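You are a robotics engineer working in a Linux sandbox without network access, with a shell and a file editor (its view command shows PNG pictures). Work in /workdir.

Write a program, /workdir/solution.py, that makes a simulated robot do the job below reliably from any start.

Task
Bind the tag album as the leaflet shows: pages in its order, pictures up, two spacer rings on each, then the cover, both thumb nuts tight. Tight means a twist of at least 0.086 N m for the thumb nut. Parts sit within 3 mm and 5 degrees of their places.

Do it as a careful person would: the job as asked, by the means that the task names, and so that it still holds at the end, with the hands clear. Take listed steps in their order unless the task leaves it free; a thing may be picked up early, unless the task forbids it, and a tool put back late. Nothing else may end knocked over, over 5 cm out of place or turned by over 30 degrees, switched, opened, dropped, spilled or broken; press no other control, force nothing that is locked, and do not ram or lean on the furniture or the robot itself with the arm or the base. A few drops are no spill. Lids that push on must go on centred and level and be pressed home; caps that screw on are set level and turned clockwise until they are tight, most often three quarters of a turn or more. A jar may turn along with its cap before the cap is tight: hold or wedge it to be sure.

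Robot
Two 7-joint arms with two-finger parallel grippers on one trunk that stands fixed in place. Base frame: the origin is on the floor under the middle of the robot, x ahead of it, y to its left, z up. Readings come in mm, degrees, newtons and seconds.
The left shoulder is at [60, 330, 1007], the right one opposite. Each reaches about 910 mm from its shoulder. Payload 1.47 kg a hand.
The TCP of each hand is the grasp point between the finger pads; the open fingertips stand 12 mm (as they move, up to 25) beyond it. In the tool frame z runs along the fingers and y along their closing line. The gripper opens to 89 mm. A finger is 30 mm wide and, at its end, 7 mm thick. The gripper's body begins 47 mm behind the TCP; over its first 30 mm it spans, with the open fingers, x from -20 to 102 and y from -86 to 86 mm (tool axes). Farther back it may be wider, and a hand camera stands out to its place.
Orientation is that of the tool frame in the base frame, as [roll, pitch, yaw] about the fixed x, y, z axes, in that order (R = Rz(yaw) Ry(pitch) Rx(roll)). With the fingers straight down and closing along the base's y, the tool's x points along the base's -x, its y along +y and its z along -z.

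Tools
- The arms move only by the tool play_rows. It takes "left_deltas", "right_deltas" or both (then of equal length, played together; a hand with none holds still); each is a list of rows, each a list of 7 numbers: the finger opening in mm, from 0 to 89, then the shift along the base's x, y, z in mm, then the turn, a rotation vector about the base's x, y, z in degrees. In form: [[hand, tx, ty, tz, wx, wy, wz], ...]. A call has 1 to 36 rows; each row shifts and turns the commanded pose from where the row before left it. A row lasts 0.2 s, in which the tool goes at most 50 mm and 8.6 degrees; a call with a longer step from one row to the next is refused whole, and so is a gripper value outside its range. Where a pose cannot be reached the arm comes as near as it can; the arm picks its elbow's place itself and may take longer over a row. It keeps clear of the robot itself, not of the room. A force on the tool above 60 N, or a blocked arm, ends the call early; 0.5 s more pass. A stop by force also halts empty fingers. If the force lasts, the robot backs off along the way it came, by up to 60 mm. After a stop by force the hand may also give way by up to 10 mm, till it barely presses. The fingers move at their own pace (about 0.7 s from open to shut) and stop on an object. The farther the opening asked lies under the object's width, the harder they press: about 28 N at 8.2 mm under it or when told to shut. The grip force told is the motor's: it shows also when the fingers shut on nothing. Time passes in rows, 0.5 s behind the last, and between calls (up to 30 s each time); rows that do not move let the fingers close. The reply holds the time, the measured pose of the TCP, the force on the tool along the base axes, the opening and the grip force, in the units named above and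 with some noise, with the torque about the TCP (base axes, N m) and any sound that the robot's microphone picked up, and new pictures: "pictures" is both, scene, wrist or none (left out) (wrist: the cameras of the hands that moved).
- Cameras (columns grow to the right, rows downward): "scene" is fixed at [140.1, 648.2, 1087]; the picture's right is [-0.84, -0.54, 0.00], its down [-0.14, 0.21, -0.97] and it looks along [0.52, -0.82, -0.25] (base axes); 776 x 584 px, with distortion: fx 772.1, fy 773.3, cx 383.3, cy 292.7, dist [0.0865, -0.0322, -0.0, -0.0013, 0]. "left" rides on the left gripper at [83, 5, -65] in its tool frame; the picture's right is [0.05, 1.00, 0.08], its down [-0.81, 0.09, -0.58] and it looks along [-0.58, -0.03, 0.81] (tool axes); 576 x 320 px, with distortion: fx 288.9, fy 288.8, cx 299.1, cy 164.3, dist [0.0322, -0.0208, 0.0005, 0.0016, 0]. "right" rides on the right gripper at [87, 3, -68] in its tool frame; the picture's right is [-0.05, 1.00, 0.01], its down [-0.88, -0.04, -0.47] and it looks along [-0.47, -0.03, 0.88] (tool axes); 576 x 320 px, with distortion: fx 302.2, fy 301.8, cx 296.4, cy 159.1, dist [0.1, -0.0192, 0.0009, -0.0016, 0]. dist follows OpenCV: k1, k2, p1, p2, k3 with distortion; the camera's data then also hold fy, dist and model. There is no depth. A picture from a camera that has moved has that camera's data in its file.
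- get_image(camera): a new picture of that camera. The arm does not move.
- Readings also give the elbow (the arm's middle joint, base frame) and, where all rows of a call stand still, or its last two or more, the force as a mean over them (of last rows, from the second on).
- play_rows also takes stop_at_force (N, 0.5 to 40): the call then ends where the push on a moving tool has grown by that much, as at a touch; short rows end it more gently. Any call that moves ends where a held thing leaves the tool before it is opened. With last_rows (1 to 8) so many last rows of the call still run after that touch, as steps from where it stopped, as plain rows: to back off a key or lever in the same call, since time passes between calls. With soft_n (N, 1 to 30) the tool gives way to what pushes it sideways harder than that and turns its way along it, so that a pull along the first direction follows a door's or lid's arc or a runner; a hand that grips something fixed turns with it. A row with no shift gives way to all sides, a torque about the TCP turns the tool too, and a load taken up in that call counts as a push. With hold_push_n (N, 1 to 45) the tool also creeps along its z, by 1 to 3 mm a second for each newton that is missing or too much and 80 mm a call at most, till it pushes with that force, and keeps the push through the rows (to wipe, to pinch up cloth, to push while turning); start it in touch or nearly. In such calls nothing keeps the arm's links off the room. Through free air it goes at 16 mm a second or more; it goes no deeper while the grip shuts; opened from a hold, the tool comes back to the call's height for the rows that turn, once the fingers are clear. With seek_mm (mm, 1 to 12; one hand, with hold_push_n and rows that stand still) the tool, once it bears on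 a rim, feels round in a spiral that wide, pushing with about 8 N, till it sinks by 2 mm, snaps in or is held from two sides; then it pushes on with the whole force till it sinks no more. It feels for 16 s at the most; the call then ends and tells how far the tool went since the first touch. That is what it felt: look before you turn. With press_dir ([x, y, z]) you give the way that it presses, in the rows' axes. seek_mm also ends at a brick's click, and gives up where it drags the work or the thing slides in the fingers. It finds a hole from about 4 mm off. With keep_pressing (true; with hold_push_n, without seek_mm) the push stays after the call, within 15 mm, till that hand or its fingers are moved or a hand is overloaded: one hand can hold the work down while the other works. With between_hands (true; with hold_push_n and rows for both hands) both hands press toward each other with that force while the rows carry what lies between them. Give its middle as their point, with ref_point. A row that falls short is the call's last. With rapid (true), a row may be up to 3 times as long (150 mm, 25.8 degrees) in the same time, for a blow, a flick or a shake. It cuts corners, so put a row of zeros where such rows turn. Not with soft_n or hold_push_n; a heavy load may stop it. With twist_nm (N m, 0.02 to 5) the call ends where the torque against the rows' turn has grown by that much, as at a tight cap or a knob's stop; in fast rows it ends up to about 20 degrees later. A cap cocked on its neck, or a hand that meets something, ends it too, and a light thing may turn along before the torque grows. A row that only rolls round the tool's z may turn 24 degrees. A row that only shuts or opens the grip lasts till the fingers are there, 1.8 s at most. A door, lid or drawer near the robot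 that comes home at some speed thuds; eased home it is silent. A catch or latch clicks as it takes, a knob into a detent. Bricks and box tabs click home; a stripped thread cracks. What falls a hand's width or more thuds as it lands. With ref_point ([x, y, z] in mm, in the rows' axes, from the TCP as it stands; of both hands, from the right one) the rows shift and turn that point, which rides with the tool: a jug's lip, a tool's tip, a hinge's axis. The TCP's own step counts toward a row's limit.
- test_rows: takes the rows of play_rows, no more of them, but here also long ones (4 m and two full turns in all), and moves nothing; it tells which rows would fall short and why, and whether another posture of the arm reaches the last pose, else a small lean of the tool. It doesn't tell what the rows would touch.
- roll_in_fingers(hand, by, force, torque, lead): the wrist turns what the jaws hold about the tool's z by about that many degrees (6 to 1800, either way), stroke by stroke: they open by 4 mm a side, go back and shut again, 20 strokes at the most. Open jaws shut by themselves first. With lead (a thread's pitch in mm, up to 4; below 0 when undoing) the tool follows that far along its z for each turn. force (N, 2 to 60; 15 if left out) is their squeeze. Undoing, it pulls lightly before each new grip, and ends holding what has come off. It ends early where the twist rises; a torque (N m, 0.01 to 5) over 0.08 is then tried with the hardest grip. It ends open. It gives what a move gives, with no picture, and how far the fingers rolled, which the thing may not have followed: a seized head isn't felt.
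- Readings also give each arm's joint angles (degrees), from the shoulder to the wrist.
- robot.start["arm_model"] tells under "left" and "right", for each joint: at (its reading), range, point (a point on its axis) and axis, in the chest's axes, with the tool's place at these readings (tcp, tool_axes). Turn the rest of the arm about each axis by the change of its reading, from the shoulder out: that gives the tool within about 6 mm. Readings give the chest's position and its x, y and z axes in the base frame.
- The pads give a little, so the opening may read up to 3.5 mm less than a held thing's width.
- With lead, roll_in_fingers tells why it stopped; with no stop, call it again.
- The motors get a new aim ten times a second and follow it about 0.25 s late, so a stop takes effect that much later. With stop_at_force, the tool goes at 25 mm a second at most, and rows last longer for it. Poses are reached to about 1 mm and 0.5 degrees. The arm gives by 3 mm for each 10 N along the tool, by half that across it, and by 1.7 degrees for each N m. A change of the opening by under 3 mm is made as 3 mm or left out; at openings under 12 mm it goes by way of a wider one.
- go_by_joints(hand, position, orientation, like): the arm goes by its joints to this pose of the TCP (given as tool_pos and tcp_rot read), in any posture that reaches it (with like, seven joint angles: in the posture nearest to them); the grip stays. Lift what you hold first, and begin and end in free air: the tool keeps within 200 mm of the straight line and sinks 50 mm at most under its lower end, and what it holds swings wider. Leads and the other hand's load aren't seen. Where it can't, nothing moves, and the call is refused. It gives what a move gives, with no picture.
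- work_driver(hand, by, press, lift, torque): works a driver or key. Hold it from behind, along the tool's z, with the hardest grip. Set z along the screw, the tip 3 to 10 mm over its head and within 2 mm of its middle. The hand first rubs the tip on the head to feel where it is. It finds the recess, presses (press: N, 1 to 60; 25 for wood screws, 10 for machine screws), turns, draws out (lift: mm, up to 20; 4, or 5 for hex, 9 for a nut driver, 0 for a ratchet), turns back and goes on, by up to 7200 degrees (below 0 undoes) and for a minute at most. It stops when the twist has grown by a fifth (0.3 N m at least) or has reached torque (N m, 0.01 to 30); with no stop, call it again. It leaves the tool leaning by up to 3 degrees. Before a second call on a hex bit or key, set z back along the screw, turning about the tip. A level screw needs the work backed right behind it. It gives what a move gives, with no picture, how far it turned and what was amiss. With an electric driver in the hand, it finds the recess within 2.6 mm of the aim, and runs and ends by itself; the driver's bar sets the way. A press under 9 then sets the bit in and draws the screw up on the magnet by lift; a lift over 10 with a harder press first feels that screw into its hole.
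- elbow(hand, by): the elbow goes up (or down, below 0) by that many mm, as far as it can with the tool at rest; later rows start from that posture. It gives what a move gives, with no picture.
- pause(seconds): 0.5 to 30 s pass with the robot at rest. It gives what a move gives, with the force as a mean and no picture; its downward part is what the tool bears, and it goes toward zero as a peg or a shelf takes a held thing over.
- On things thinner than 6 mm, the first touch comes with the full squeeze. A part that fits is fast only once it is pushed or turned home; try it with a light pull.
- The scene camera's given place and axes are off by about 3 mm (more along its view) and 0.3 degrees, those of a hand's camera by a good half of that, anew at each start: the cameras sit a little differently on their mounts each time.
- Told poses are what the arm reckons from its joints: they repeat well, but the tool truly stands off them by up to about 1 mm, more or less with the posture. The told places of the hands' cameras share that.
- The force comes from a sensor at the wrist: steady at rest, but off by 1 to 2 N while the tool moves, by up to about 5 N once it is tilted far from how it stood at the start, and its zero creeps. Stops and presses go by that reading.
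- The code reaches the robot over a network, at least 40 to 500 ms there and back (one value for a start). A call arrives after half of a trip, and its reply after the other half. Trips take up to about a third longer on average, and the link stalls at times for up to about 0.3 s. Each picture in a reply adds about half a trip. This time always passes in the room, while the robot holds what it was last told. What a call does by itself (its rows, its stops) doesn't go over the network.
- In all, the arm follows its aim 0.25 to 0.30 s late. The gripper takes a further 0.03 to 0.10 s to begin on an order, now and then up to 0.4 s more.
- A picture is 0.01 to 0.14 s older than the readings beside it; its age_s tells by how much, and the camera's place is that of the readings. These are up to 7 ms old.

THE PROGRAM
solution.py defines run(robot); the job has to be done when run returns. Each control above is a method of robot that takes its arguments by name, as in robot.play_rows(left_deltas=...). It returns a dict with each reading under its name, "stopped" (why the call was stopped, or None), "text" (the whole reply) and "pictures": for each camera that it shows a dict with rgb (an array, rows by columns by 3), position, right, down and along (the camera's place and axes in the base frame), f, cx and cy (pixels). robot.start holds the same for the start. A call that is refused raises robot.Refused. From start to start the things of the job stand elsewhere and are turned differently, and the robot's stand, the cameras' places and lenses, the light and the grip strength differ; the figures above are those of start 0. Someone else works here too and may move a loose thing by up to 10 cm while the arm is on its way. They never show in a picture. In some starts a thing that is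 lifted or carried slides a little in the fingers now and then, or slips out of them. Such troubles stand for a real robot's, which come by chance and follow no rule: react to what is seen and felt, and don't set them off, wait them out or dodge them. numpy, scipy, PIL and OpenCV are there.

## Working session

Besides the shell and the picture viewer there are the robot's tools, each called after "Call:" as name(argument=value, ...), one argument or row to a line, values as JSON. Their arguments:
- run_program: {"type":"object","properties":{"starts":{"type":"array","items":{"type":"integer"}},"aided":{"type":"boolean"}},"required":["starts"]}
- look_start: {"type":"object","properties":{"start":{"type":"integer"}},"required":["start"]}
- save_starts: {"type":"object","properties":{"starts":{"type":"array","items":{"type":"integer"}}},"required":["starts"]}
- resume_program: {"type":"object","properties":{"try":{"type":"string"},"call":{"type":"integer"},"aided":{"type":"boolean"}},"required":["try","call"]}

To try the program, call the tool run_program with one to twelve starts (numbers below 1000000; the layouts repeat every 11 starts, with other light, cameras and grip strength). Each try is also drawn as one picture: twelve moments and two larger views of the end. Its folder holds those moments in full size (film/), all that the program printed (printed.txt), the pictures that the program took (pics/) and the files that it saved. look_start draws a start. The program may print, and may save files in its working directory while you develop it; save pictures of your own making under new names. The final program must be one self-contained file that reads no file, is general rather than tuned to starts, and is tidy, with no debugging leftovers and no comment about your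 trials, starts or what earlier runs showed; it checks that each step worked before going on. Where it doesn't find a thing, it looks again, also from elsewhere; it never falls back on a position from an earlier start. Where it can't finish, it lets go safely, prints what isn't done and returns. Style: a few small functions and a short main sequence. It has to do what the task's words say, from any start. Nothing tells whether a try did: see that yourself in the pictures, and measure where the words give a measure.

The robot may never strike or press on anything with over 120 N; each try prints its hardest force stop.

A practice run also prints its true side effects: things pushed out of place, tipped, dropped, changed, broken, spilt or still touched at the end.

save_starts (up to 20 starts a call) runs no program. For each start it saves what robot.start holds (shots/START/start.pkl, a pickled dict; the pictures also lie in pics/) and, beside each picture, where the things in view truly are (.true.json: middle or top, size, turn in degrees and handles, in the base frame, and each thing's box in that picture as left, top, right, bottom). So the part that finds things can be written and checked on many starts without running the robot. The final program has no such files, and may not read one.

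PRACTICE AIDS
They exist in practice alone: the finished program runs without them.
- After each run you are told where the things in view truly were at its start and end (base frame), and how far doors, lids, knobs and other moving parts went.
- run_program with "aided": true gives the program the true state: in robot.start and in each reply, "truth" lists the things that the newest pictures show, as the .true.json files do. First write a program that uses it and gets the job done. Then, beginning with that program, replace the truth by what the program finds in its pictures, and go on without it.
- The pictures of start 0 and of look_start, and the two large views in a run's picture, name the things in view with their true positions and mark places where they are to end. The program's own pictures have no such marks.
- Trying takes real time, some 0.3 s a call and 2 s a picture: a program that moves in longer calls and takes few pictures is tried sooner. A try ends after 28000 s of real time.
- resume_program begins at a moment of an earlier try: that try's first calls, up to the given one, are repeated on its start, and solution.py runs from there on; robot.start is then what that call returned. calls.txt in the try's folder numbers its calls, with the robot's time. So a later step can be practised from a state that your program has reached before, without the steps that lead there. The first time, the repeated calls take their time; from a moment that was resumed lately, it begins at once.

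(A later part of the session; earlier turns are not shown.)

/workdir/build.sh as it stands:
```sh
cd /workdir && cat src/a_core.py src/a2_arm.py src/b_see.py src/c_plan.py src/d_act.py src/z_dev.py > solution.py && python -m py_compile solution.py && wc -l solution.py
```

```bash
cd /workdir && grep -E "^posts" runs/014_start1/out.txt | sed -E 's/posts (0\...)[0-9]* /\1 /' | cut -c1-62 | awk 'NR%3==1||NR>15'; grep -E "hold_album" runs/014_start1/out.txt | cut -c1-120; grep -E "l bind/tighten t" runs/014_start1/out.txt | cut -c1-100 | awk 'NR%16==1'; echo; grep -vE "^(left_|right_|chest|t:|$)" runs/014_start2/out.txt | grep -E "draw|yellow" | cut -c1-150; echo;  tail -48 runs/014_start5/out.txt | head -26 | cut -c1-150
```

```text
0.52 [ 0.26 -0.24  0.02] [718.31  96.14 807.4 ] 91.15535757115
0.57 [ 0.23 -0.18  0.06] [718.19  96.46 808.9 ] 91.46186497790
0.46 [ 0.18  0.39 -0.15] [717.88  95.69 807.7 ] 91.18456992024
0.44 [ 0.34  0.02 -0.03] [716.06  95.53 808.39] 91.29666719679
0.52 [-0.01 -0.06  0.02] [715.51  97.23 809.76] 91.49243671675
0.58 [-0.18  0.19 -0.02] [715.    98.31 809.9 ] 91.53021128051
posts 0.5 [-0.1  -0.03 -0.04] [713.71  98.46 808.87] 91.675453
0.35 [-0.04  0.04 -0.  ] [715.03  99.26 809.36] 91.93952527638
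  427 r bind/tighten/hold_album t 934.6 p [713.1, -3.7, 835.8] F [-0.1, -1.5, 0.2] 0.04 w 0.0 18.3 J [33, 50, -17, 74, 5
  428 r bind/tighten/hold_album/feel t 937.1 p [714.2, -3.7, 828.0] F [-0.1, -1.4, 1.6] 0.05 w 0.0 17.8 J [32, 50, -16, 
  429 r bind/tighten/hold_album t 938.9 p [715.0, -3.6, 827.3] F [-0.9, -2.3, 7.4] 0.08 w 0.0 17.9 J [32, 50, -16, 74, 5
  552 r bind/tighten/hold_album t 1298.1 p [713.6, -3.8, 828.8] F [-0.6, -0.5, 2.4] 0.02 w 0.0 17.9 J [30, 50, -12, 74, 
  553 r bind/tighten/hold_album/feel t 1299.7 p [713.5, -4.9, 828.8] F [-0.8, -1.6, 1.7] 0.02 w 0.0 17.8 J [30, 50, -12,
  554 r bind/tighten/hold_album t 1301.4 p [714.6, -4.7, 828.3] F [-1.6, -2.6, 7.3] 0.04 w 0.0 18.1 J [30, 50, -12, 74, 
  430 l bind/tighten t 943.9 p [733.4, 97.6, 836.7] F [0.1, -3.0, -1.5] 0.03 w 17.5 23.9 J [-5, 49, 
  446 l bind/tighten t 993.5 p [733.9, 98.2, 835.8] F [-0.7, -3.0, -0.7] 0.02 w 17.5 21.1 J [-4, 49,
  462 l bind/tighten t 1042.2 p [734.0, 98.5, 834.2] F [-0.1, -2.6, -0.4] 0.01 w 17.9 22.4 J [-4, 49
  478 l bind/tighten t 1091.1 p [734.1, 98.7, 833.2] F [-0.5, -0.7, -0.8] 0.0 w 17.9 23.7 J [-3, 49,
  494 l bind/tighten t 1140.3 p [734.2, 98.8, 832.1] F [-0.6, -1.1, -0.9] 0.01 w 17.9 23.6 J [-3, 49
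  510 l bind/tighten t 1189.3 p [734.2, 99.1, 832.5] F [0.0, -1.1, -0.8] 0.05 w 17.5 24.1 J [-2, 49,
  558 l bind/tighten t 1313.8 p [695.3, 98.5, 837.5] F [-0.3, -0.7, -0.4] 0.02 w 17.5 24.2 J [36, 44
  574 l bind/tighten t 1363.5 p [695.8, 98.8, 836.0] F [-0.1, -0.5, -0.5] 0.03 w 17.5 23.7 J [37, 45
  590 l bind/tighten t 1412.9 p [695.9, 98.3, 835.1] F [0.4, -0.6, -0.4] 0.02 w 17.5 22.4 J [38, 45,
  606 l bind/tighten t 1462.1 p [695.5, 98.3, 834.0] F [0.4, -1.5, -0.8] 0.01 w 17.5 20.7 J [39, 45,
  622 l bind/tighten t 1511.0 p [695.4, 98.2, 832.8] F [-0.3, -0.3, -0.8] 0.01 w 17.5 21.5 J [39, 46
  638 l bind/tighten t 1560.5 p [695.3, 98.3, 832.6] F [-0.5, -0.3, -0.6] 0.01 w 17.9 23.3 J [40, 46

stock 0.9494582021924898 733.7682178597354 {'back cover': array([739.23,  45.34, 746.67]), 'front cover': array([ 753.26, -250.  ,  745.87]), 'blue pa
plan yellow page [867. 393. 747.] left 135.5 [75.8 57.3  2.4  3.2] G [-4. -0. 23.] [25. -0.] 0 post [-32.  77.  66.] [-22.  97. 117.] gap 9.5 23.6 til
  258 l draw_nearer/examine/study/look t 555.9 p [821.2, 360.4, 846.9] F [0.3, -1.6, -0.7] 0.09 w 45.1 0.1 J [11, 49, -17, 78, 22, 25, -10] 
  259 l draw_nearer/examine/study/look t 558.3 p [811.4, 485.5, 847.2] F [-0.1, -1.2, -0.4] 0.06 w 45.1 0.0 J [-4, 50, -11, 76, 24, 26, -24] 
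refit yellow page 0.97 [-0.4  -0.08 -0.53] [0.26 0.23 0.03] [92, 93] [866.74 392.45 746.24]
  260 l bind/choose/draw_nearer t 560.9 p [866.3, 392.0, 788.0] F [0.1, -1.4, -0.7] 0.08 w 45.1 0.1 J [4, 66, -14, 56, 20, 29, -10] 
  261 l bind/choose/draw_nearer/feel t 563.6 p [866.7, 392.0, 779.8] F [0.7, -1.2, 0.2] 0.07 w 45.1 0.2 J [3, 68, -14, 56, 20, 28, -10] STOP row 10 (l
  262 l bind/choose/draw_nearer t 566.4 p [838.0, 390.1, 779.7] F [1.3, -1.1, 4.9] 0.09 w 45.1 0.7 J [4, 60, -12, 71, 22, 21, -13] 
  263 l draw_nearer/examine/study/look t 568.6 p [788.1, 358.4, 840.5] F [0.0, -1.4, -0.2] 0.07 w 45.1 0.1 J [11, 43, -15, 90, 20, 19, -10] 
  264 l draw_nearer/examine/study/look t 571.0 p [777.8, 483.0, 840.0] F [0.2, -1.4, -0.2] 0.08 w 45.1 0.0 J [-6, 43, -8, 88, 23, 20, -25] 
refit yellow page 0.95 [1.19 0.11 0.05] [-0.02  0.04 -0.02] [94, 95] [838.02 390.24 746.29]
plan yellow page [838. 390. 746.] left 71.4 [29.1 40.8  1.4  3.2] G [14. -0. 20.] [25.  0.] 0 post [-11.  76.  66.] [-14.  96. 115.] gap 6.1 15.9 tilt
  265 l draw_nearer/examine/study/look t 573.6 p [789.1, 482.4, 840.4] F [0.6, -0.9, -0.3] 0.04 w 45.1 0.2 J [-4, 48, -11, 78, 20, 32, -20] 
  266 l draw_nearer/examine/study/look t 576.0 p [798.3, 359.8, 839.7] F [0.4, -1.3, -0.2] 0.06 w 45.1 0.1 J [9, 47, -14, 80, 16, 30, -7] 
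refit yellow page 0.98 [-0.24 -0.09  0.15] [-0.25 -0.22  0.01] [96, 97] [837.77 390.14 746.44]
  267 l bind/choose/draw_nearer t 578.1 p [837.5, 391.0, 781.6] F [-0.1, -1.0, -0.6] 0.04 w 45.1 0.0 J [3, 62, -12, 63, 16, 32, -8] 
  268 l bind/choose/draw_nearer/feel t 580.0 p [838.1, 390.2, 779.4] F [0.8, -1.5, -0.2] 0.08 w 45.1 0.0 J [3, 62, -12, 62, 16, 32, -8] STOP row 6 (le
  269 l bind/choose/draw_nearer t 582.8 p [810.1, 388.4, 779.6] F [1.4, -0.8, 4.6] 0.07 w 45.1 0.6 J [4, 55, -11, 76, 17, 25, -10] 
  270 l draw_nearer/examine/study/look t 585.0 p [767.1, 357.8, 840.6] F [0.7, -0.9, -0.5] 0.04 w 45.1 0.1 J [9, 40, -14, 91, 15, 25, -7] 
  271 l draw_nearer/examine/study/look t 587.5 p [757.9, 480.1, 840.4] F [0.7, -1.2, -0.5] 0.06 w 45.1 0.0 J [-5, 41, -9, 89, 18, 27, -21] 
refit yellow page 0.99 [ 1.56 -0.09 -0.4 ] [-0.19  0.01  0.01] [98, 99] [809.43 387.73 746.04]
plan yellow page [809. 388. 746.] left 35.0 [10.3 20.5  4.2  3.2] G [ 1.  0. 20.] [15.  0.] 0 post [ 5. 76. 63.] [ -1.  92. 114.] gap 6.2 17.0 tilt 8
  272 l draw_nearer/examine/study/look t 590.2 p [777.7, 439.6, 839.7] F [0.8, -0.4, -0.3] 0.01 w 45.1 0.1 J [-1, 49, -12, 70, 13, 47, -12] 
  273 l draw_nearer/examine/study/look t 592.6 p [730.3, 352.3, 839.1] F [0.3, -0.9, -0.4] 0.03 w 45.1 0.0 J [9, 38, -13, 91, 11, 38, -4] 
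refit yellow page 0.95 [ 0.25 -0.34 -0.31] [-0.02 -0.11 -0.03] [100, 101] [809.67 387.39 745.73]
  274 l bind/choose/draw_nearer t 594.9 p [813.3, 388.1, 780.6] F [0.4, -1.0, -0.4] 0.03 w 45.1 0.1 J [1, 62, -10, 57, 12, 47, -5] 
  275 l bind/choose/draw_nearer/feel t 596.8 p [813.8, 387.6, 778.4] F [0.7, -0.6, 0.3] 0.01 w 45.1 0.1 J [1, 63, -10, 56, 12, 47, -5] STOP row 6 (lef
  276 l bind/choose/draw_nearer t 599.6 p [785.1, 386.0, 778.4] F [1.4, -0.5, 4.5] 0.01 w 45.1 0.4 J [3, 55, -10, 72, 12, 40, -7] 
  277 l draw_nearer/examine/study/look t 601.8 p [755.3, 357.1, 839.8] F [0.6, -0.8, 0.0] 0.02 w 45.1 0.1 J [7, 43, -12, 82, 10, 42, -4] 
  278 l draw_nearer/examine/study/look t 604.0 p [695.9, 436.2, 839.9] F [1.1, -1.1, -0.4] 0.04 w 45.1 0.2 J [0, 33, -11, 99, 12, 35, -14] 
refit yellow page 1.0 [ 0.24  0.02 -1.32] [0.99 5.24 0.49] [102, 103] [780.01 385.09 744.41]
plan yellow page [780. 385. 744.] left 15.4 [2.7 7.3 5.5 3.2] G [-33.   2.  16.] [-15.  -7.] -178 post [ 17.  79. 116.] [12. 77. 58.] gap 2.1 11.8 til
refit yellow page 0.98 [-0.66  0.88  0.18] [ 0.47  0.19 -0.08] [104, 105] [779.35 385.98 744.58]
<run_path>.Trouble: something is in the way beside the yellow page

settle [-0.56 -0.19 -0.34] [-0.39  0.1   0.  ]
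  63 r bind/take/grasp/settle t 153.1 p [619.2, -96.3, 798.6] F [0.3, 0.0, -0.2] 0.03 w 26.0 0.0 J [21, 33, -1, 103, 22, 37, -72] 
settle [ 0.14 -0.09  0.46] [ 0.07 -0.12 -0.03]
  64 r bind/take/grasp/feel t 156.0 p [619.5, -96.5, 783.7] F [0.1, -0.5, -0.1] 0.02 w 26.0 0.1 J [21, 35, -1, 103, 22, 36, -72] 
  65 r bind/take/grasp t 157.4 p [619.5, -96.6, 783.6] F [0.0, -0.4, -0.1] 0.02 w 16.3 25.7 J [21, 35, -1, 103, 22, 36, -72] 
  66 r bind/take t 159.0 p [619.3, -96.8, 798.6] F [-0.2, -0.5, -0.6] 0.0 w 16.3 26.1 J [21, 33, -1, 103, 22, 37, -72] 
study [-0.25 -0.25  1.  ] [-0.6   0.25  1.  ] 0.8556369471552608
  67 r bind/thread/study/look t 162.8 p [674.2, -90.2, 853.1] F [0.5, -0.5, -0.1] 0.03 w 16.3 26.0 J [40, 35, -22, 95, 16, 37, -3] 
  68 r bind/thread/study/look t 165.1 p [699.7, -12.1, 853.2] F [0.7, -0.5, -0.2] 0.04 w 16.3 25.7 J [41, 46, -20, 76, 15, 46, 4] 
refit ring 0.89 [-1.2  -0.66 -3.28] [ 0. -0. -0.] [37] [698.77 -12.43 824.14]
refit blue page 1.0 [ 0.71 -0.01  0.04] [ 0.33 -0.41 -0.03] [36, 37] [734.17 -88.48 763.15]
posts 0.6212952790436921 [-0.15  0.47 -0.01] [732.06 -22.79 812.78] 92.0299340602161 [ 0.57 -0.12]
  69 r bind/thread/probe/settle t 167.1 p [752.3, -22.6, 848.7] F [0.8, -0.2, -0.3] 0.02 w 16.3 25.9 J [34, 58, -18, 56, 16, 53, 3] 
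  70 r bind/thread/probe/settle t 168.5 p [751.9, -22.8, 845.4] F [1.1, -0.6, 0.0] 0.05 w 16.3 25.9 J [34, 58, -18, 56, 16, 53, 3] 
settle [-0.2   1.08  1.26] [-0.02  0.33  0.09]
  71 r bind/thread/probe/settle t 170.3 p [752.6, -22.1, 846.8] F [0.3, -0.5, -0.1] 0.03 w 16.3 25.5 J [34, 58, -18, 56, 16, 53, 3] 
settle [-0.95  0.36 -0.13] [-0.05  0.43  0.09]
  72 r bind/thread/probe/settle t 171.7 p [752.1, -21.9, 846.3] F [0.7, -0.2, 0.1] 0.02 w 16.3 25.7 J [34, 58, -18, 55, 16, 54, 3] 
settle [-0.21  0.03  0.35] [-0.32 -0.05  0.09]
  73 r bind/thread/probe/feel t 174.9 p [751.7, -22.0, 837.3] F [0.5, -0.7, 0.4] 0.04 w 16.3 25.4 J [34, 59, -18, 56, 16, 53, 3] STOP row 11 (right ha
THREAD ring [0. 0.] 1.6
lower 8.16760550837762 6.167605508377619 [-0.16  0.15 43.54]
  74 r bind/lower_home/feel t 176.5 p [752.1, -22.2, 837.3] F [0.5, -0.5, 0.2] 0.04 w 16.3 25.5 J [34, 59, -18, 55, 16, 53, 3] STOP row 4 (right hand)
  75 r bind/lower_home t 177.5 p [751.5, -21.7, 838.7] F [0.5, -0.4, 0.1] 0.04 w 16.3 25.3 J [34, 58, -18, 56, 16, 53, 3] 
  76 r bind/lower_home/release t 178.9 p [751.4, -21.8, 838.6] F [0.4, -0.6, -0.1] 0.04 w 25.3 0.0 J [34, 59, -18, 55, 16, 53, 4] 
  77 r bind/lower_home/release t 180.1 p [751.8, -21.9, 854.4] F [0.3, -0.8, -0.3] 0.04 w 25.3 0.1 J [34, 58, -18, 54, 15, 55, 4] 
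```

```bash
cd /workdir; sh build.sh; wc -l src/*.py; cat src/a_core.py src/a2_arm.py
```

```text
1084 solution.py
  139 src/a2_arm.py
  210 src/a_core.py
  237 src/b_see.py
  223 src/c_plan.py
   73 src/core0.py
  233 src/d_act.py
   21 src/exp1.py
   27 src/exp2.py
   19 src/exp3.py
   14 src/exp4.py
   20 src/exp5.py
  194 src/old_a_core.py
  135 src/old_b_see.py
   42 src/z_dev.py
 1587 total
"""Binds the tag album: five pages with two spacer rings on each, the front cover and two thumb nuts."""
from functools import cached_property
from itertools import product

import cv2
import numpy as np
from numpy.linalg import inv, norm
from scipy import ndimage
from scipy.spatial.transform import Rotation

UP = np.array([0.0, 0.0, 1.0])
TOO_COSTLY = 10


class Trouble(Exception):
    """A step did not work out."""


class OutOfReach(Trouble):
    """No grasp will do."""


# ---------------------------------------------------------------- geometry (mm, degrees, 4 x 4 poses)

def wrap(angle):
    return (angle + 180) % 360 - 180


def azimuth(v):
    return np.degrees(np.arctan2(v[1], v[0]))


def toward(angle):
    a = np.radians(angle)
    return np.stack([np.cos(a), np.sin(a), 0 * a], -1)


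def pose(at=(0, 0, 0), turn=(0, 0, 0)):
    T = np.eye(4)
    T[:3, :3] = cv2.Rodrigues(np.radians(np.asarray(turn, float)))[0]
    T[:3, 3] = at
    return T


def turn_of(T):
    return Rotation.from_matrix(T[:3, :3]).as_rotvec(degrees=True)


def carry(T, points):
    return np.asarray(points, float) @ T[:3, :3].T + T[:3, 3]


def about(point, turn):
    return pose(point, turn) @ pose(-point)


def tilt(T):
    return np.degrees(np.arccos(np.clip(T[2, 2], -1, 1)))


def raised(T, by):
    return pose(UP * by) @ T


def attitude(heading, pitch=0, roll=0):
    """Fingers down with the camera on the side of the heading; pitch lifts the camera."""
    return pose(turn=UP * heading) @ pose(turn=(roll, 0, 0)) @ pose(turn=(0, -pitch, 0)) @ np.diag([1.0, -1, -1, 1])


def lean_and_heading(T):
    axis = np.cross(-UP, T[:3, 2])
    lean = axis / max(norm(axis), 1e-9) * np.degrees(np.arctan2(norm(axis), -T[2, 2]))
    return lean, azimuth((pose(turn=-lean) @ T)[:3, 0])


def on_level(eye, point, z):
    """Where the ray from the eye through the point meets the level z."""
    return eye + (point - eye) * (z - eye[2]) / (point - eye)[..., 2:]


def grid(xs, ys, zs):
    return np.array(list(product(xs, ys, zs)), float)


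def oblong(start, end, width, *zs):
    return grid((start, end), (-width / 2, width / 2), zs)


def circles(*radius_and_z):
    return np.vstack([toward(np.arange(0, 360, 10)) * radius + UP * z for radius, z in radius_and_z])


def ramp(value, fine, limit):
    """A cost that is 0 up to the fine value and TOO_COSTLY at the limit."""
    return TOO_COSTLY * np.maximum((value - fine) / (limit - fine), 0) ** 2


# ---------------------------------------------------------------- the kit
# The figures hold for a kit of size 1; the size of the kit at hand is measured. A card's x points to its
# holes. Cards and rings have their origin in the underside, a nut in its middle, with the hole toward -z.

LEAFLET = ["blue page", "orange page", "purple page", "yellow page", "red page"]
HOLES = grid([62.7], (-17.8, 17.8), [0])
COVER, SHEET, PAGE, RING, NUT, POST, RAIL = 5, 1.5, 6.7, 5.1, 13.6, 52, 12.3
BODIES = {
    **dict.fromkeys(["back cover", "front cover"], [oblong(-79.2, 79.2, 55.3, 0, COVER)]),
    **dict.fromkeys(LEAFLET, [oblong(-77.4, 77.4, 53.6, 0, SHEET), oblong(-73.7, 39.5, 47.7, PAGE)]),
    "ring": [circles((8, 0), (8, RING))],
    "nut": [circles((8.2, -NUT / 2), (8.2, 5.2), (7.4, NUT / 2))],
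}
# Convex bodies whose outlines show in pictures: with 1 if lighter than their surroundings, -1 if darker, else 0.
LOOKS = {
    "back cover": [(oblong(-70.8, 48.3, 46.2, COVER), 1)],
    "front cover": [(oblong(-57.2, 17.8, 34, COVER), 1)],
    **dict.fromkeys(LEAFLET, [(oblong(-65.1, 32.35, 39.7, PAGE), 1)]),
    "ring": [(circles((8, RING)), 0), (circles((2.9, RING)), -1)],
    "nut": [(BODIES["nut"][0], 0), (circles((7.4, NUT / 2)), 0), (circles((8.2, -NUT / 2)), 0),
            (circles((2.5, -NUT / 2)), -1)],
}
# A card's colour against the white of its panel, and how light the picture in that panel is.
TINTS = {"blue page": (0.47, 0.72, 1, 0.56), "orange page": (1, 0.57, 0.3, 0.34), "red page": (1, 0.37, 0.32, 0.7),
         "purple page": (0.82, 0.61, 1, 0.5), "yellow page": (1, 0.86, 0.35, 0.62), "cover": (0.79, 1, 0.96, 0.98)}


class Part:
    def __init__(self, name, place, size):
        self.name, self.pose, self.size = name, place, size
        self.looks = [(body * size, polarity) for body, polarity in LOOKS[name]]
        self.body = np.vstack(BODIES[name]) * size
        self.width = np.ptp(self.body[:, 1])
        self.round = name in ("ring", "nut")

    @property
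    def at(self):
        return self.pose[:3, 3]

    @property
    def corners(self):
        return carry(self.pose, self.body)


# ---------------------------------------------------------------- cameras and arms

def tip_length(opening):
    """How far the fingertips stand beyond the TCP."""
    return np.interp(opening, [0, 16, 30, 42, 54, 62, 70, 89], [24.8, 25.3, 25, 24.1, 22.5, 20.9, 18.7, 12.5])


def hand_points(opening):
    """Points on the fingers and on the front of the gripper, its camera and the wrist, in the tool frame."""
    tip, half = tip_length(opening), opening / 2
    finger = np.vstack([grid(np.linspace(-x, x, 7), (half + 1, half + thick), [tip - back]) for x, thick, back in
                        ((13, 7.4, 0), (15.5, 7.4, 2), (15.5, 7.4, 8), (15.5, 8, 16), (15.5, 10, 25), (15.5, 12, 36),
                         (15.5, 18, 43), (15.5, 24, 50))])
    return np.vstack([finger, finger * (1, -1, 1), grid(range(-20, 21, 10), range(-80, 81, 10), [-47]),
                      grid(range(30, 103, 6), range(-30, 31, 6), [-47]),
                      grid([-45], range(-40, 41, 10), range(-160, -89, 10))])


class View:
    """A picture from a hand's camera, with the means to look up points of the room in it."""

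    def __init__(self, arm, picture):
        self.arm, self.picture, self.tool, self.opening = arm, picture, arm.tool, arm.width
        self.told = pose(picture["position"])
        self.told[:3, :3] = np.column_stack([picture[k] for k in ("right", "down", "along")])
        self.white = np.percentile(picture["rgb"][::4, ::4], 75, axis=(0, 1)) + 1

    @property
    def camera(self):
        return self.told @ self.arm.mount_error

    @property
    def eye(self):
        return self.camera[:3, 3]

    @cached_property
    def image(self):
        self.image = cv2.GaussianBlur(np.float32(self.picture["rgb"]), (0, 0), 0.6)
        half, tip = self.opening / 2, tip_length(self.opening)
        finger = np.r_[grid((-16, 17), (half, half + 9), [tip + 1]), grid((-16, 17), (half, half + 24), [-25])]
        for side in (1, -1):
            self.hide(carry(self.tool, finger * (1, side, 1)))
        return self.image

    def hide(self, points):
        cv2.fillConvexPoly(self.image, cv2.convexHull(np.int32(self.pixels(points).round())), (np.nan,) * 3)

    def pixels(self, points):
        p = carry(inv(self.camera), points)
        x, y = np.moveaxis(np.clip(p[..., :2] / np.maximum(p[..., 2:], 1), -4, 4), -1, 0)
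        lens, r = self.picture, np.minimum(x * x + y * y, 2.2)
        k1, k2, p1, p2, k3 = lens.get("dist", np.zeros(5))
        gain = np.polyval([k3, k2, k1, 1], r)
        u = x * gain + 2 * p1 * x * y + p2 * (r + 2 * x * x)
        v = y * gain + 2 * p2 * x * y + p1 * (r + 2 * y * y)
        return np.stack([u * lens["f"] + lens["cx"], v * lens.get("fy", lens["f"]) + lens["cy"]], -1)

    def sample(self, pixels):
        """Colours at a grid of pixels; NaN outside the picture and where it is hidden."""
        return cv2.remap(self.image, np.float32(pixels), None, cv2.INTER_LINEAR, borderValue=(np.nan,) * 3)

    def colours(self, points):
        return self.sample(self.pixels(points.reshape(-1, *points.shape[-2:]))).reshape(points.shape)

    def tint(self, points, rank=50):
        return np.percentile(self.colours(points), rank, axis=0) / self.white + 0.01

    def shows(self, points):
        return np.isfinite(self.colours(points)).all()


class Arm:
    def __init__(self, robot, name):
        self.robot, self.name, self.reply = robot, name, robot.start
        self.side = 1 if name == "left" else -1
        self.shoulder = np.add(robot.start["chest position"], robot.start["arm_model"][name]["point"][0])
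        self.home = pose(self.shoulder + (460, 150 * self.side, 0)) @ attitude(0, 10)
        self.aim, self.grip, self.mount_error = self.tool, self.width, np.eye(4)
        self.mount = inv(self.tool) @ View(self, robot.start["pictures"][name]).told
        self.clear_level = self.held = self.hold = self.taken_at = None

    def read(self, what):
        return np.array(self.reply[f"{self.name}_{what}"], float)

    @property
    def tool(self):
        turn = Rotation.from_euler("xyz", self.read("tcp_rot"), degrees=True)
        return pose(self.read("tool_pos"), turn.as_rotvec(degrees=True))

    @property
    def width(self):
        return float(self.read("width"))

    def outward(self, point):
        return azimuth(point - self.shoulder)

    def distance(self, point):
        return norm((point - self.shoulder)[:2])

    def posture(self, T):
        """For poses of the tool: how much farther the arm could stretch, and how its wrist is bent and twisted."""
        span = np.einsum("...i,...ij", self.shoulder - T[..., :3, 3], T[..., :3, :3])
        span = span - span * (76, 76, 0) / norm(span[..., :2], axis=-1, keepdims=True) + UP * 246.8
        length = norm(span, axis=-1, keepdims=True)
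        elbow = 0.55 * span + T[..., 2, :3] * np.sqrt(np.maximum(298 ** 2 - (0.46 * length) ** 2, 0))
        x, y, z = np.moveaxis(-elbow, -1, 0)
        return 647.5 - length[..., 0], azimuth((z, np.hypot(x, y))), abs(azimuth((x, y)))

    def strain(self, T):
        slack, bend, twist = self.posture(T)
        return ramp(slack, 22, 2) + ramp(bend, 50, 22) + ramp(twist, 112, 155)

    def wrist_turn(self, T):
        """The heading counted from the middle of the last joint's range."""
        return wrap(lean_and_heading(T)[1] - self.outward(T[:3, 3]))

    def way(self, start, goal, step):
        """Poses from the start to the goal that turn the way round which the wrist can go."""
        ends = [np.r_[T[:3, 3], lean_and_heading(T)[0], self.outward(T[:3, 3]) + self.wrist_turn(T)]
                for T in (start, goal)]
        change = ends[1] - ends[0]
        count = int(max(norm(change[:3]) / step, (norm(change[3:6]) + abs(change[6])) / min(step, 8))) + 1
        return [pose(c[:3], c[3:6]) @ attitude(c[6]) for c in np.linspace(*ends, count + 1)[1:]]

    def move(self, *goals, grip=None, step=35, rest=0, pictures="none", **options):
        """Goes through the goals; returns whether a stop ended the move."""
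        self.grip, rows = self.grip if grip is None else float(np.clip(grip, 0, 89)), []
        for goal in goals:
            for T in self.way(self.aim, goal, step):
                rows.append(np.r_[self.grip, (T - self.aim)[:3, 3], turn_of(T @ inv(self.aim))].tolist())
                self.aim = T
        rows += [[self.grip, 0, 0, 0, 0, 0, 0]] * max(rest, not rows)
        while rows:
            part, rows = rows[:36], rows[36:]
            self.reply = self.robot.play_rows(**{f"{self.name}_deltas": part}, **options,
                                              pictures="none" if rows else pictures)
            if self.reply["stopped"] or "out of reach" in self.reply["text"]:
                self.aim = self.tool
                if not (options and self.reply["stopped"]):
                    raise Trouble(f"the {self.name} arm was stopped on its way")
                return True
        if "hold_push_n" in options:
            self.aim = self.tool
        return False

    def unwind(self):
        """Goes home by the joints, into the posture with the elbow up."""
        at, turn = self.home[:3, 3], Rotation.from_matrix(self.home[:3, :3]).as_euler("xyz", degrees=True)
        like = np.array([-self.side * self.outward(at), 15, 0, 105, 0, 60, self.side * self.wrist_turn(self.home)])
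        self.reply = self.robot.go_by_joints(hand=self.name, position=at.tolist(), orientation=turn.tolist(),
                                             like=like.tolist())
        self.aim = self.home

    def hovering(self, T):
        """The pose, raised if need be till the hand and what it holds are clear above all things."""
        points = hand_points(self.grip)
        if self.held:
            points = np.r_[points, carry(self.hold, self.held.body)]
        return raised(T, max(self.clear_level - carry(T, points)[:, 2].min(), 0))

    def route(self, goal):
        """Poses that lead straight up, across within the arm's reach, and straight down to the goal."""
        if norm((goal - self.aim)[:2, 3]) < 6 and norm(turn_of(goal @ inv(self.aim))) < 6:
            return [goal]
        start, end = self.hovering(self.aim), self.hovering(goal)
        across = [self.hovering(T) for T in self.way(start, end, 35)[2:-1:3]]
        return [start, *(pose(toward(self.outward(T[:3, 3])) * min(self.posture(T)[0] - 10, 0)) @ T for T in across),
                end, goal]

    def settle(self, goal, point):
        """Comes down onto the goal, and again with a better aim, till the point that rides with the tool is right."""
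        self.move(*self.route(raised(goal, 4)))
        aim = goal
        for _ in range(4):
            self.move(raised(aim, 4), aim, step=4.5, rest=1)
            miss = goal @ inv(self.tool)
            dbg('settle', carry(miss, point) - point, turn_of(miss))
            if norm((carry(miss, point) - point) * (1, 1, 0.4)) < 0.45:
                return
            aim = miss @ aim

    def feel(self, shift, step=1.5):
        """Moves on gently; returns how far short of the whole shift a touch has stopped it."""
        goal = pose(shift) @ self.tool
        self.move(pose(shift) @ self.aim, step=step, stop_at_force=3)
        return (goal - self.tool)[:3, 3] @ shift / norm(shift) if self.reply["stopped"] else 0

    def look(self, *goals, **options):
        self.move(*goals, rest=2, pictures="wrist", **options)
        return View(self, self.reply["pictures"][self.name])

    def sighting(self, point, T, ray):
        """The pose, shifted sideways till the camera sees the point along the ray of the tool frame."""
        eye = (T @ self.mount @ self.mount_error)[:3, 3]
        return pose(point - on_level(eye, eye + T[:3, :3] @ ray, point[2])) @ T

    def study(self, point, T, **options):
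        """Two views of a point with the tool turned as in the pose, so that the arm's own errors cancel there."""
        rays = grid((-0.25, -0.4, -0.6), np.linspace(-0.75, 0.75, 7), [1])
        if self.held and not self.held.round:
            rays = rays[abs(rays[:, 1]) > 0.4]
        poses = np.array([self.sighting(point, self.hovering(T), ray) for ray in rays])
        steep = -rays @ T[2, :3] / norm(rays, axis=1)
        cost = self.strain(poses) + ramp(steep, 1, 0.4) + ramp(norm(rays - (-0.43, 0, 1), axis=1), 0, 2)
        pairs = cost + cost[:, None] + ramp(norm(rays - rays[:, None], axis=2), 0.7, 0.15)
        chosen = poses[list(np.unravel_index(pairs.argmin(), pairs.shape))]
        dbg('study', *rays[list(np.unravel_index(pairs.argmin(), pairs.shape))], pairs.min())
        return [self.look(*self.route(T), **options) for T in sorted(chosen, key=lambda T: norm(T - self.aim))]
```

```bash
cd /workdir; cat src/b_see.py
```

```text
# ---------------------------------------------------------------- fitting shapes to pictures

def outline(view, T, body):
    """Points along the outline that a convex body has in the view, their pixels and outward normals."""
    p = carry(inv(view.camera) @ T, body)
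    loop = cv2.convexHull(np.float32(p[:, :2] / np.maximum(p[:, 2:], 1)), returnPoints=False).ravel()
    corners = body[np.r_[loop, loop[0]]]
    run = np.r_[0, np.cumsum(norm(np.diff(view.pixels(carry(T, corners)), axis=0), axis=1))]
    marks = np.linspace(0, run[-1], int(np.clip(run[-1] / 2, 8, 300)))
    points = np.stack([np.interp(marks, run, c) for c in corners.T], -1)
    normals = np.diff(view.pixels(carry(T, points)), axis=0)[:, ::-1] * (1, -1)
    points = (points[1:] + points[:-1]) / 2
    return points, view.pixels(carry(T, points)), normals / (norm(normals, axis=1, keepdims=True) + 1e-9)


def edges(view, pixels, normals, polarity, reach):
    """The nearest clear edge along each normal, and its contrast from 0 to 1 (NaN where out of sight)."""
    steps = np.arange(-reach - 1, reach + 1.1, 0.5)
    profile = view.sample(pixels[:, None] + normals[:, None] * steps[:, None])
    change = (profile[:, :-2] - profile[:, 2:]) / (profile.mean((1, 2), keepdims=True) + 15)
    strength = polarity * change.mean(2) if polarity else norm(change, axis=2) / 1.7
    before, here, after, steps = strength[:, :-2], strength[:, 1:-1], strength[:, 2:], steps[2:-2]
    peaks = (here * (here > before) * (here >= after)).clip(0)
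    best = np.arange(len(here)), np.argmax(peaks / (1 + (steps / reach) ** 2), axis=1)
    nudge = (after - before)[best] / np.maximum(2 * here - before - after, 1e-6)[best] / 4
    offset = steps[best[1]] + np.nan_to_num(nudge).clip(-0.25, 0.25)
    return pixels + normals * offset[:, None], np.minimum(peaks[best] / 0.08, 1)


def fit(views, shape, start, give, reaches=(6, 3, 2, 1.5)):
    """Moves a shape from the start until its outlines lie on the edges in the views.

    give tells how far it may be off: in x, y and z, about these axes, and in scale.
    Returns its pose, the share of its outlines that is matched, and its scale.
    """
    give, x = np.pad(np.array(give, float), (0, 7 - len(give))), np.zeros(7)

    def placed(x):
        return start @ pose(give[:3] * x[:3], give[3:6] * x[3:6]), 1 + give[6] * x[6]

    def misses(x):
        T, scale = placed(x)
        return np.concatenate([((view.pixels(carry(T, points * scale)) - found) * normals).sum(1)
                               for view, points, normals, found, _ in matches])

    for reach in reaches:
        (T, scale), matches = placed(x), []
        for view, (body, polarity) in product(views, shape):
            if np.ptp(body[:, 2]) or carry(inv(T), view.eye)[2] * body[0, 2] > body[0, 2] ** 2:
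                points, pixels, normals = outline(view, T, body * scale)
                matches.append((view, points / scale, normals, *edges(view, pixels, normals, polarity, reach)))
        contrast, miss, step = np.concatenate([m[4] for m in matches]), misses(x), np.zeros(7)
        slopes = np.stack([(misses(x + d) - miss) * 100 if d @ give else 0 * miss for d in np.eye(7) / 100], -1)
        for tolerance in reach * np.array([2, 1, 0.5, 0.3, 0.3]):
            weighted = slopes.T * np.nan_to_num(contrast) ** 2 / (1 + ((miss + slopes @ step) / tolerance) ** 2)
            step = -np.linalg.solve(weighted @ slopes + 4 * np.eye(7), weighted @ miss + 4 * x)
        x = x + step
    matched = np.nansum(np.minimum(2 * contrast, 1) * (abs(miss + slopes @ step) < 0.8))
    T, scale = placed(x)
    return T, matched / max(np.isfinite(contrast).sum(), 0.3 * len(contrast)), scale


def calibrate(views):
    """Finds how a camera truly sits on its hand from where its views show the open fingertips."""
    first = views[0]
    blend = View(first.arm, first.picture)
    blend.image = cv2.GaussianBlur(np.float32(np.mean([view.picture["rgb"] for view in views], 0)), (0, 0), 0.6)
    tip = np.vstack([grid((-x, x), first.opening / 2 + np.array([0.6, 7.4]), [z])
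                     for x, z in ((15.5, 0), (15.5, 9.3), (14.8, 11), (13, 11.8))])
    fingers = [(tip, -1), (tip * (1, -1, 1), -1)]
    seen, matched, _ = fit([blend], fingers, first.tool, (4, 4, 4), (20, 12, 6, 3, 2, 1.5))
    if matched < 0.4:
        raise Trouble(f"the {first.arm.name} camera does not show its fingers")
    first.arm.mount_error = inv(first.told) @ first.tool @ inv(seen) @ first.camera


# ---------------------------------------------------------------- finding the parts

def from_above(view, z):
    """The picture laid onto the level z: its colours, the places of its cells and their spacing."""
    middle = on_level(view.eye, view.eye + view.camera[:3, 2], z)
    cell = norm(middle - view.eye) / 300
    places = middle + cell * np.dstack([*np.mgrid[-300:301, -300:301], np.zeros((601, 601))])
    return view.colours(places), places, cell


def white_panels(view):
    """Light oblongs in the view, each as pose, length and width on a level 300 mm below the camera."""
    image, places, cell = from_above(view, view.eye[2] - 300)
    white = np.nan_to_num((image / view.white).min(2), nan=9)
    for level in np.geomspace(0.2, 1.2, 14):
        for contour in cv2.findContours(np.uint8(white > level), cv2.RETR_LIST, cv2.CHAIN_APPROX_SIMPLE)[0]:
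            area = -cv2.contourArea(contour, True) * cell ** 2
            if 1600 < area < 9000:
                centre, (a, b), angle = cv2.minAreaRect(np.float32(places[contour[:, 0, 1], contour[:, 0, 0], :2]))
                if area > 0.93 * a * b and 2 < max(a, b) / min(a, b) < 2.75:
                    yield pose((*centre, places[0, 0, 2]), UP * (angle + 90 * (b > a))), max(a, b), min(a, b)


def card_sightings(view):
    """Each card in the view: its name, the way from the camera to it if it were of size 1, and its heading."""
    for panel, length, width in white_panels(view):
        def tint(xs, ys=(-0.2, 0, 0.2), rank=50):
            return view.tint(carry(panel, grid(xs, ys, [0]) * (length, width, 0)), rank)

        along = np.linspace(-0.4, 0.4, 15)
        white, margin = tint(along, (-0.47, -0.45, -0.43, 0.43, 0.45, 0.47), 75), tint((-0.55, -0.54, 0.54, 0.55))
        looks = np.r_[margin / white / (margin / white).max(), tint(along)[1] / white[1]]
        name = min(TINTS, key=lambda name: norm(looks - TINTS[name]))
        if not norm(looks - TINTS[name]) < 0.5:
            continue
        if name == "cover":
            name = "back cover" if length > 2.37 * width else "front cover"
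        card, (inset, _) = BODIES[name][0], LOOKS[name][0]
        middle, span = inset.mean(0), np.ptp(inset[:, 0])
        hole_end = (card[:, 0].max() - middle[0] - np.array([4, 6, 8])) / span
        ahead, behind = (np.nan_to_num(norm(np.log(tint(end * hole_end) / margin)), nan=0.5) for end in (1, -1))
        if abs(ahead - behind) > 0.2:
            panel = panel @ pose(turn=UP * 180 * (behind < ahead))
            yield name, (panel[:3, 3] - view.eye) * span / length - panel[:3, :3] @ middle, azimuth(panel[:3, 0])


def find_cards(views):
    """The cards that the views show, by name; all have the size at which the views agree on their places."""
    seen = {name: {} for name in LOOKS}
    for view in views:
        for name, way, heading in card_sightings(view):
            seen[name][view] = way, heading
    sizes = [norm(a.eye - b.eye) / norm(sightings[a][0] - sightings[b][0]) for sightings in seen.values()
             for a, b in product(sightings, repeat=2) if norm(a.eye - b.eye) > 50]
    if not sizes:
        raise Trouble("no cards are in sight")
    size, fitted = np.median(sizes), {}
    for name, sightings in seen.items():
        guesses = [pose(view.eye + size * way, UP * heading) for view, (way, heading) in sightings.items()]
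        fits = [fit(list(sightings), Part(name, guess, size).looks, guess, (5, 5, 5, 2, 2, 3, 0.02))
                for guess in guesses if guess[:, 0] @ sum(guesses)[:, 0] > 0.5]
        if fits:
            fitted[name] = max(fits, key=lambda result: result[1])
    size *= np.median([scale for _, _, scale in fitted.values()])
    return {name: Part(name, T, size) for name, (T, matched, _) in fitted.items() if matched > 0.3}


def roundness(view, z, radius):
    """How clearly the view shows a circle of about that radius round each place on the level z."""
    image, places, cell = from_above(view, z)
    slope = np.gradient(image, axis=0) + 1j * np.gradient(image, axis=1)
    grain = np.nan_to_num((slope ** 2).mean(2) * (image.mean(2) + 15) ** -2)
    grain /= abs(grain) + 0.03 ** 2
    around = (np.arange(-20, 21)[:, None] + 1j * np.arange(-20, 21)) * cell
    rim = np.exp(-((abs(around) - radius) / 1.2) ** 2 + 2j * np.angle(around))
    return sum(cv2.filter2D(np.float32(f(grain)), -1, f(rim)) for f in (np.real, np.imag)) / abs(rim).sum(), places


def round_spots(views, table, size):
    """Places where the views agree on something round, each with how clearly; the clearest first."""
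    z = table + 15
    maps = {view: roundness(view, z, 8.4 * size) for view in views}
    spots = np.array([[on_level(view.eye, place, table + height) for height in range(3, 40, 3)]
                      for view, (score, places) in maps.items()
                      for place in places[(score > 0.42) & (score == ndimage.maximum_filter(score, 13))]])
    total, weights, kept = 0, 0.05, []
    for view, (score, places) in maps.items() if len(spots) else ():
        cells = (on_level(view.eye, spots, z) - places[0, 0]) / np.ptp(places[:2, 0, 0])
        weight = ((spots - view.eye)[..., 2] / norm(spots - view.eye, axis=2)) ** 10
        weight *= np.isfinite(view.colours(spots[:, :, None] + circles((9, 0))[::6])).all((2, 3))
        total += weight * ndimage.map_coordinates(ndimage.maximum_filter(score, 3), cells.T[:2], order=1).T
        weights += weight
    for clear, ray in sorted(zip(total / weights, spots), key=lambda pair: -pair[0].max()):
        if clear.max() > 0.42 and all(norm((ray[clear.argmax()] - spot)[:2]) > 14 for spot, _ in kept):
            kept.append((ray[clear.argmax()], clear.max()))
    return kept


def paleness(views, spot):
    """Blue against red in the thing at the spot, low for brass; high for colours that are not of wood or brass."""
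    steep = sorted((view for view in views if view.shows(spot + circles((7, 0)))), key=lambda v: norm(v.eye - spot))
    tints = np.vstack([view.colours(spot + circles((4, 0), (6, 0))) / view.white + 0.01 for view in steep[:3]])
    green, blue = tints.T[1:] / tints.T[0]
    return np.percentile(blue, 20) + 3 * max(abs(np.median(green) - 0.83) - 0.17, 0)


def find_round_parts(views, spots, size, wood):
    """The rings among the spots, and what may be nuts, the likeliest first; wood is the paleness of a ring."""
    rings, nuts = [], []
    for spot, clear in spots:
        pale = paleness(views, spot) / wood
        if clear > 0.66 and 0.78 < pale < 1.4:
            rings.append(Part("ring", pose(spot - UP * RING), size))
        elif clear - max(pale, 0.6) > -0.25:
            nuts.append((max(pale, 0.6) - clear, Part("nut", pose(spot - UP * 3), size)))
    return rings, [nut for _, nut in sorted(nuts, key=lambda pair: pair[0])]


def refit(views, part, held=False):
    """Corrects the pose of a part from close views."""
    looks, give = [(part.body, 0)] if held and part.round else part.looks, [1.2 if held else 4] * 3
    if part.round:
        starts, give = [raised(part.pose, by) for by in (0, -4, 4)], give + [20 * (45 < tilt(part.pose) < 135)]
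    else:
        starts, give = [part.pose @ pose((by, 0, 0)) for by in (0, -7, 7)], give + [3, 3, 3]
    fits = [fit(views, looks, start, give, reaches)
            for start in starts for reaches in ((5, 3, 2, 1.5), (14, 9, 5, 3, 2, 1.5))]
    best = max(matched for _, matched, _ in fits)
    T = next(T for T, matched, _ in fits if matched > best - 0.03)
    dbg('refit', part.name, round(best, 2), (T - part.pose)[:3, 3], turn_of(inv(part.pose) @ T), [v.id for v in views], T[:3, 3]); FITS.append((part.name, part.size, T, best, [v.id for v in views]))
    if best < 0.45:
        raise Trouble(f"the {part.name} is not where it should be")
    part.pose = T


def read_nut(views, nut):
    """Finds out whether a nut stands or lies, and which end has the hole."""
    starts = [pose(nut.at + UP * by, (turn, 0, 0)) for by in (-4, 0, 4) for turn in (0, 180)]
    starts += [pose(nut.at, UP * heading) @ pose(turn=(0, 90, 0)) for heading in range(0, 360, 30)]
    nut.pose = max((fit(views, nut.looks, start, (4, 4, 4, 20 * (abs(start[2, 2]) < 0.5)), (10, 6, 4, 3, 2, 1.5))
                    for start in starts), key=lambda result: result[1])[0]
    hole_in_top = 0
    for view in views:
        facing = nut.pose[:3, 2] @ (view.eye - nut.at) / norm(view.eye - nut.at)
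        middle, rim = (view.tint(carry(nut.pose, circles((radius, np.sign(facing) * NUT / 2)) * nut.size), 25).sum()
                       for radius in (1.3, 4.8))
        hole_in_top += np.nan_to_num(0.9 - middle / rim).clip(-0.15, 0.3) * facing ** 3
    if hole_in_top > 0:
        nut.pose = nut.pose @ pose(turn=(0, 180, 0))
    dbg('read_nut', nut.at, nut.pose[:3, 2], hole_in_top)
    refit(views, nut)


def roughness(views, points):
    """How much the colour varies among the points in the nearest view that shows them."""
    for view in sorted(views, key=lambda view: norm(view.eye - points[0]))[:4]:
        if view.shows(points):
            return np.ptp(np.log(view.colours(points) + 15), axis=0).max()
    return 1
```

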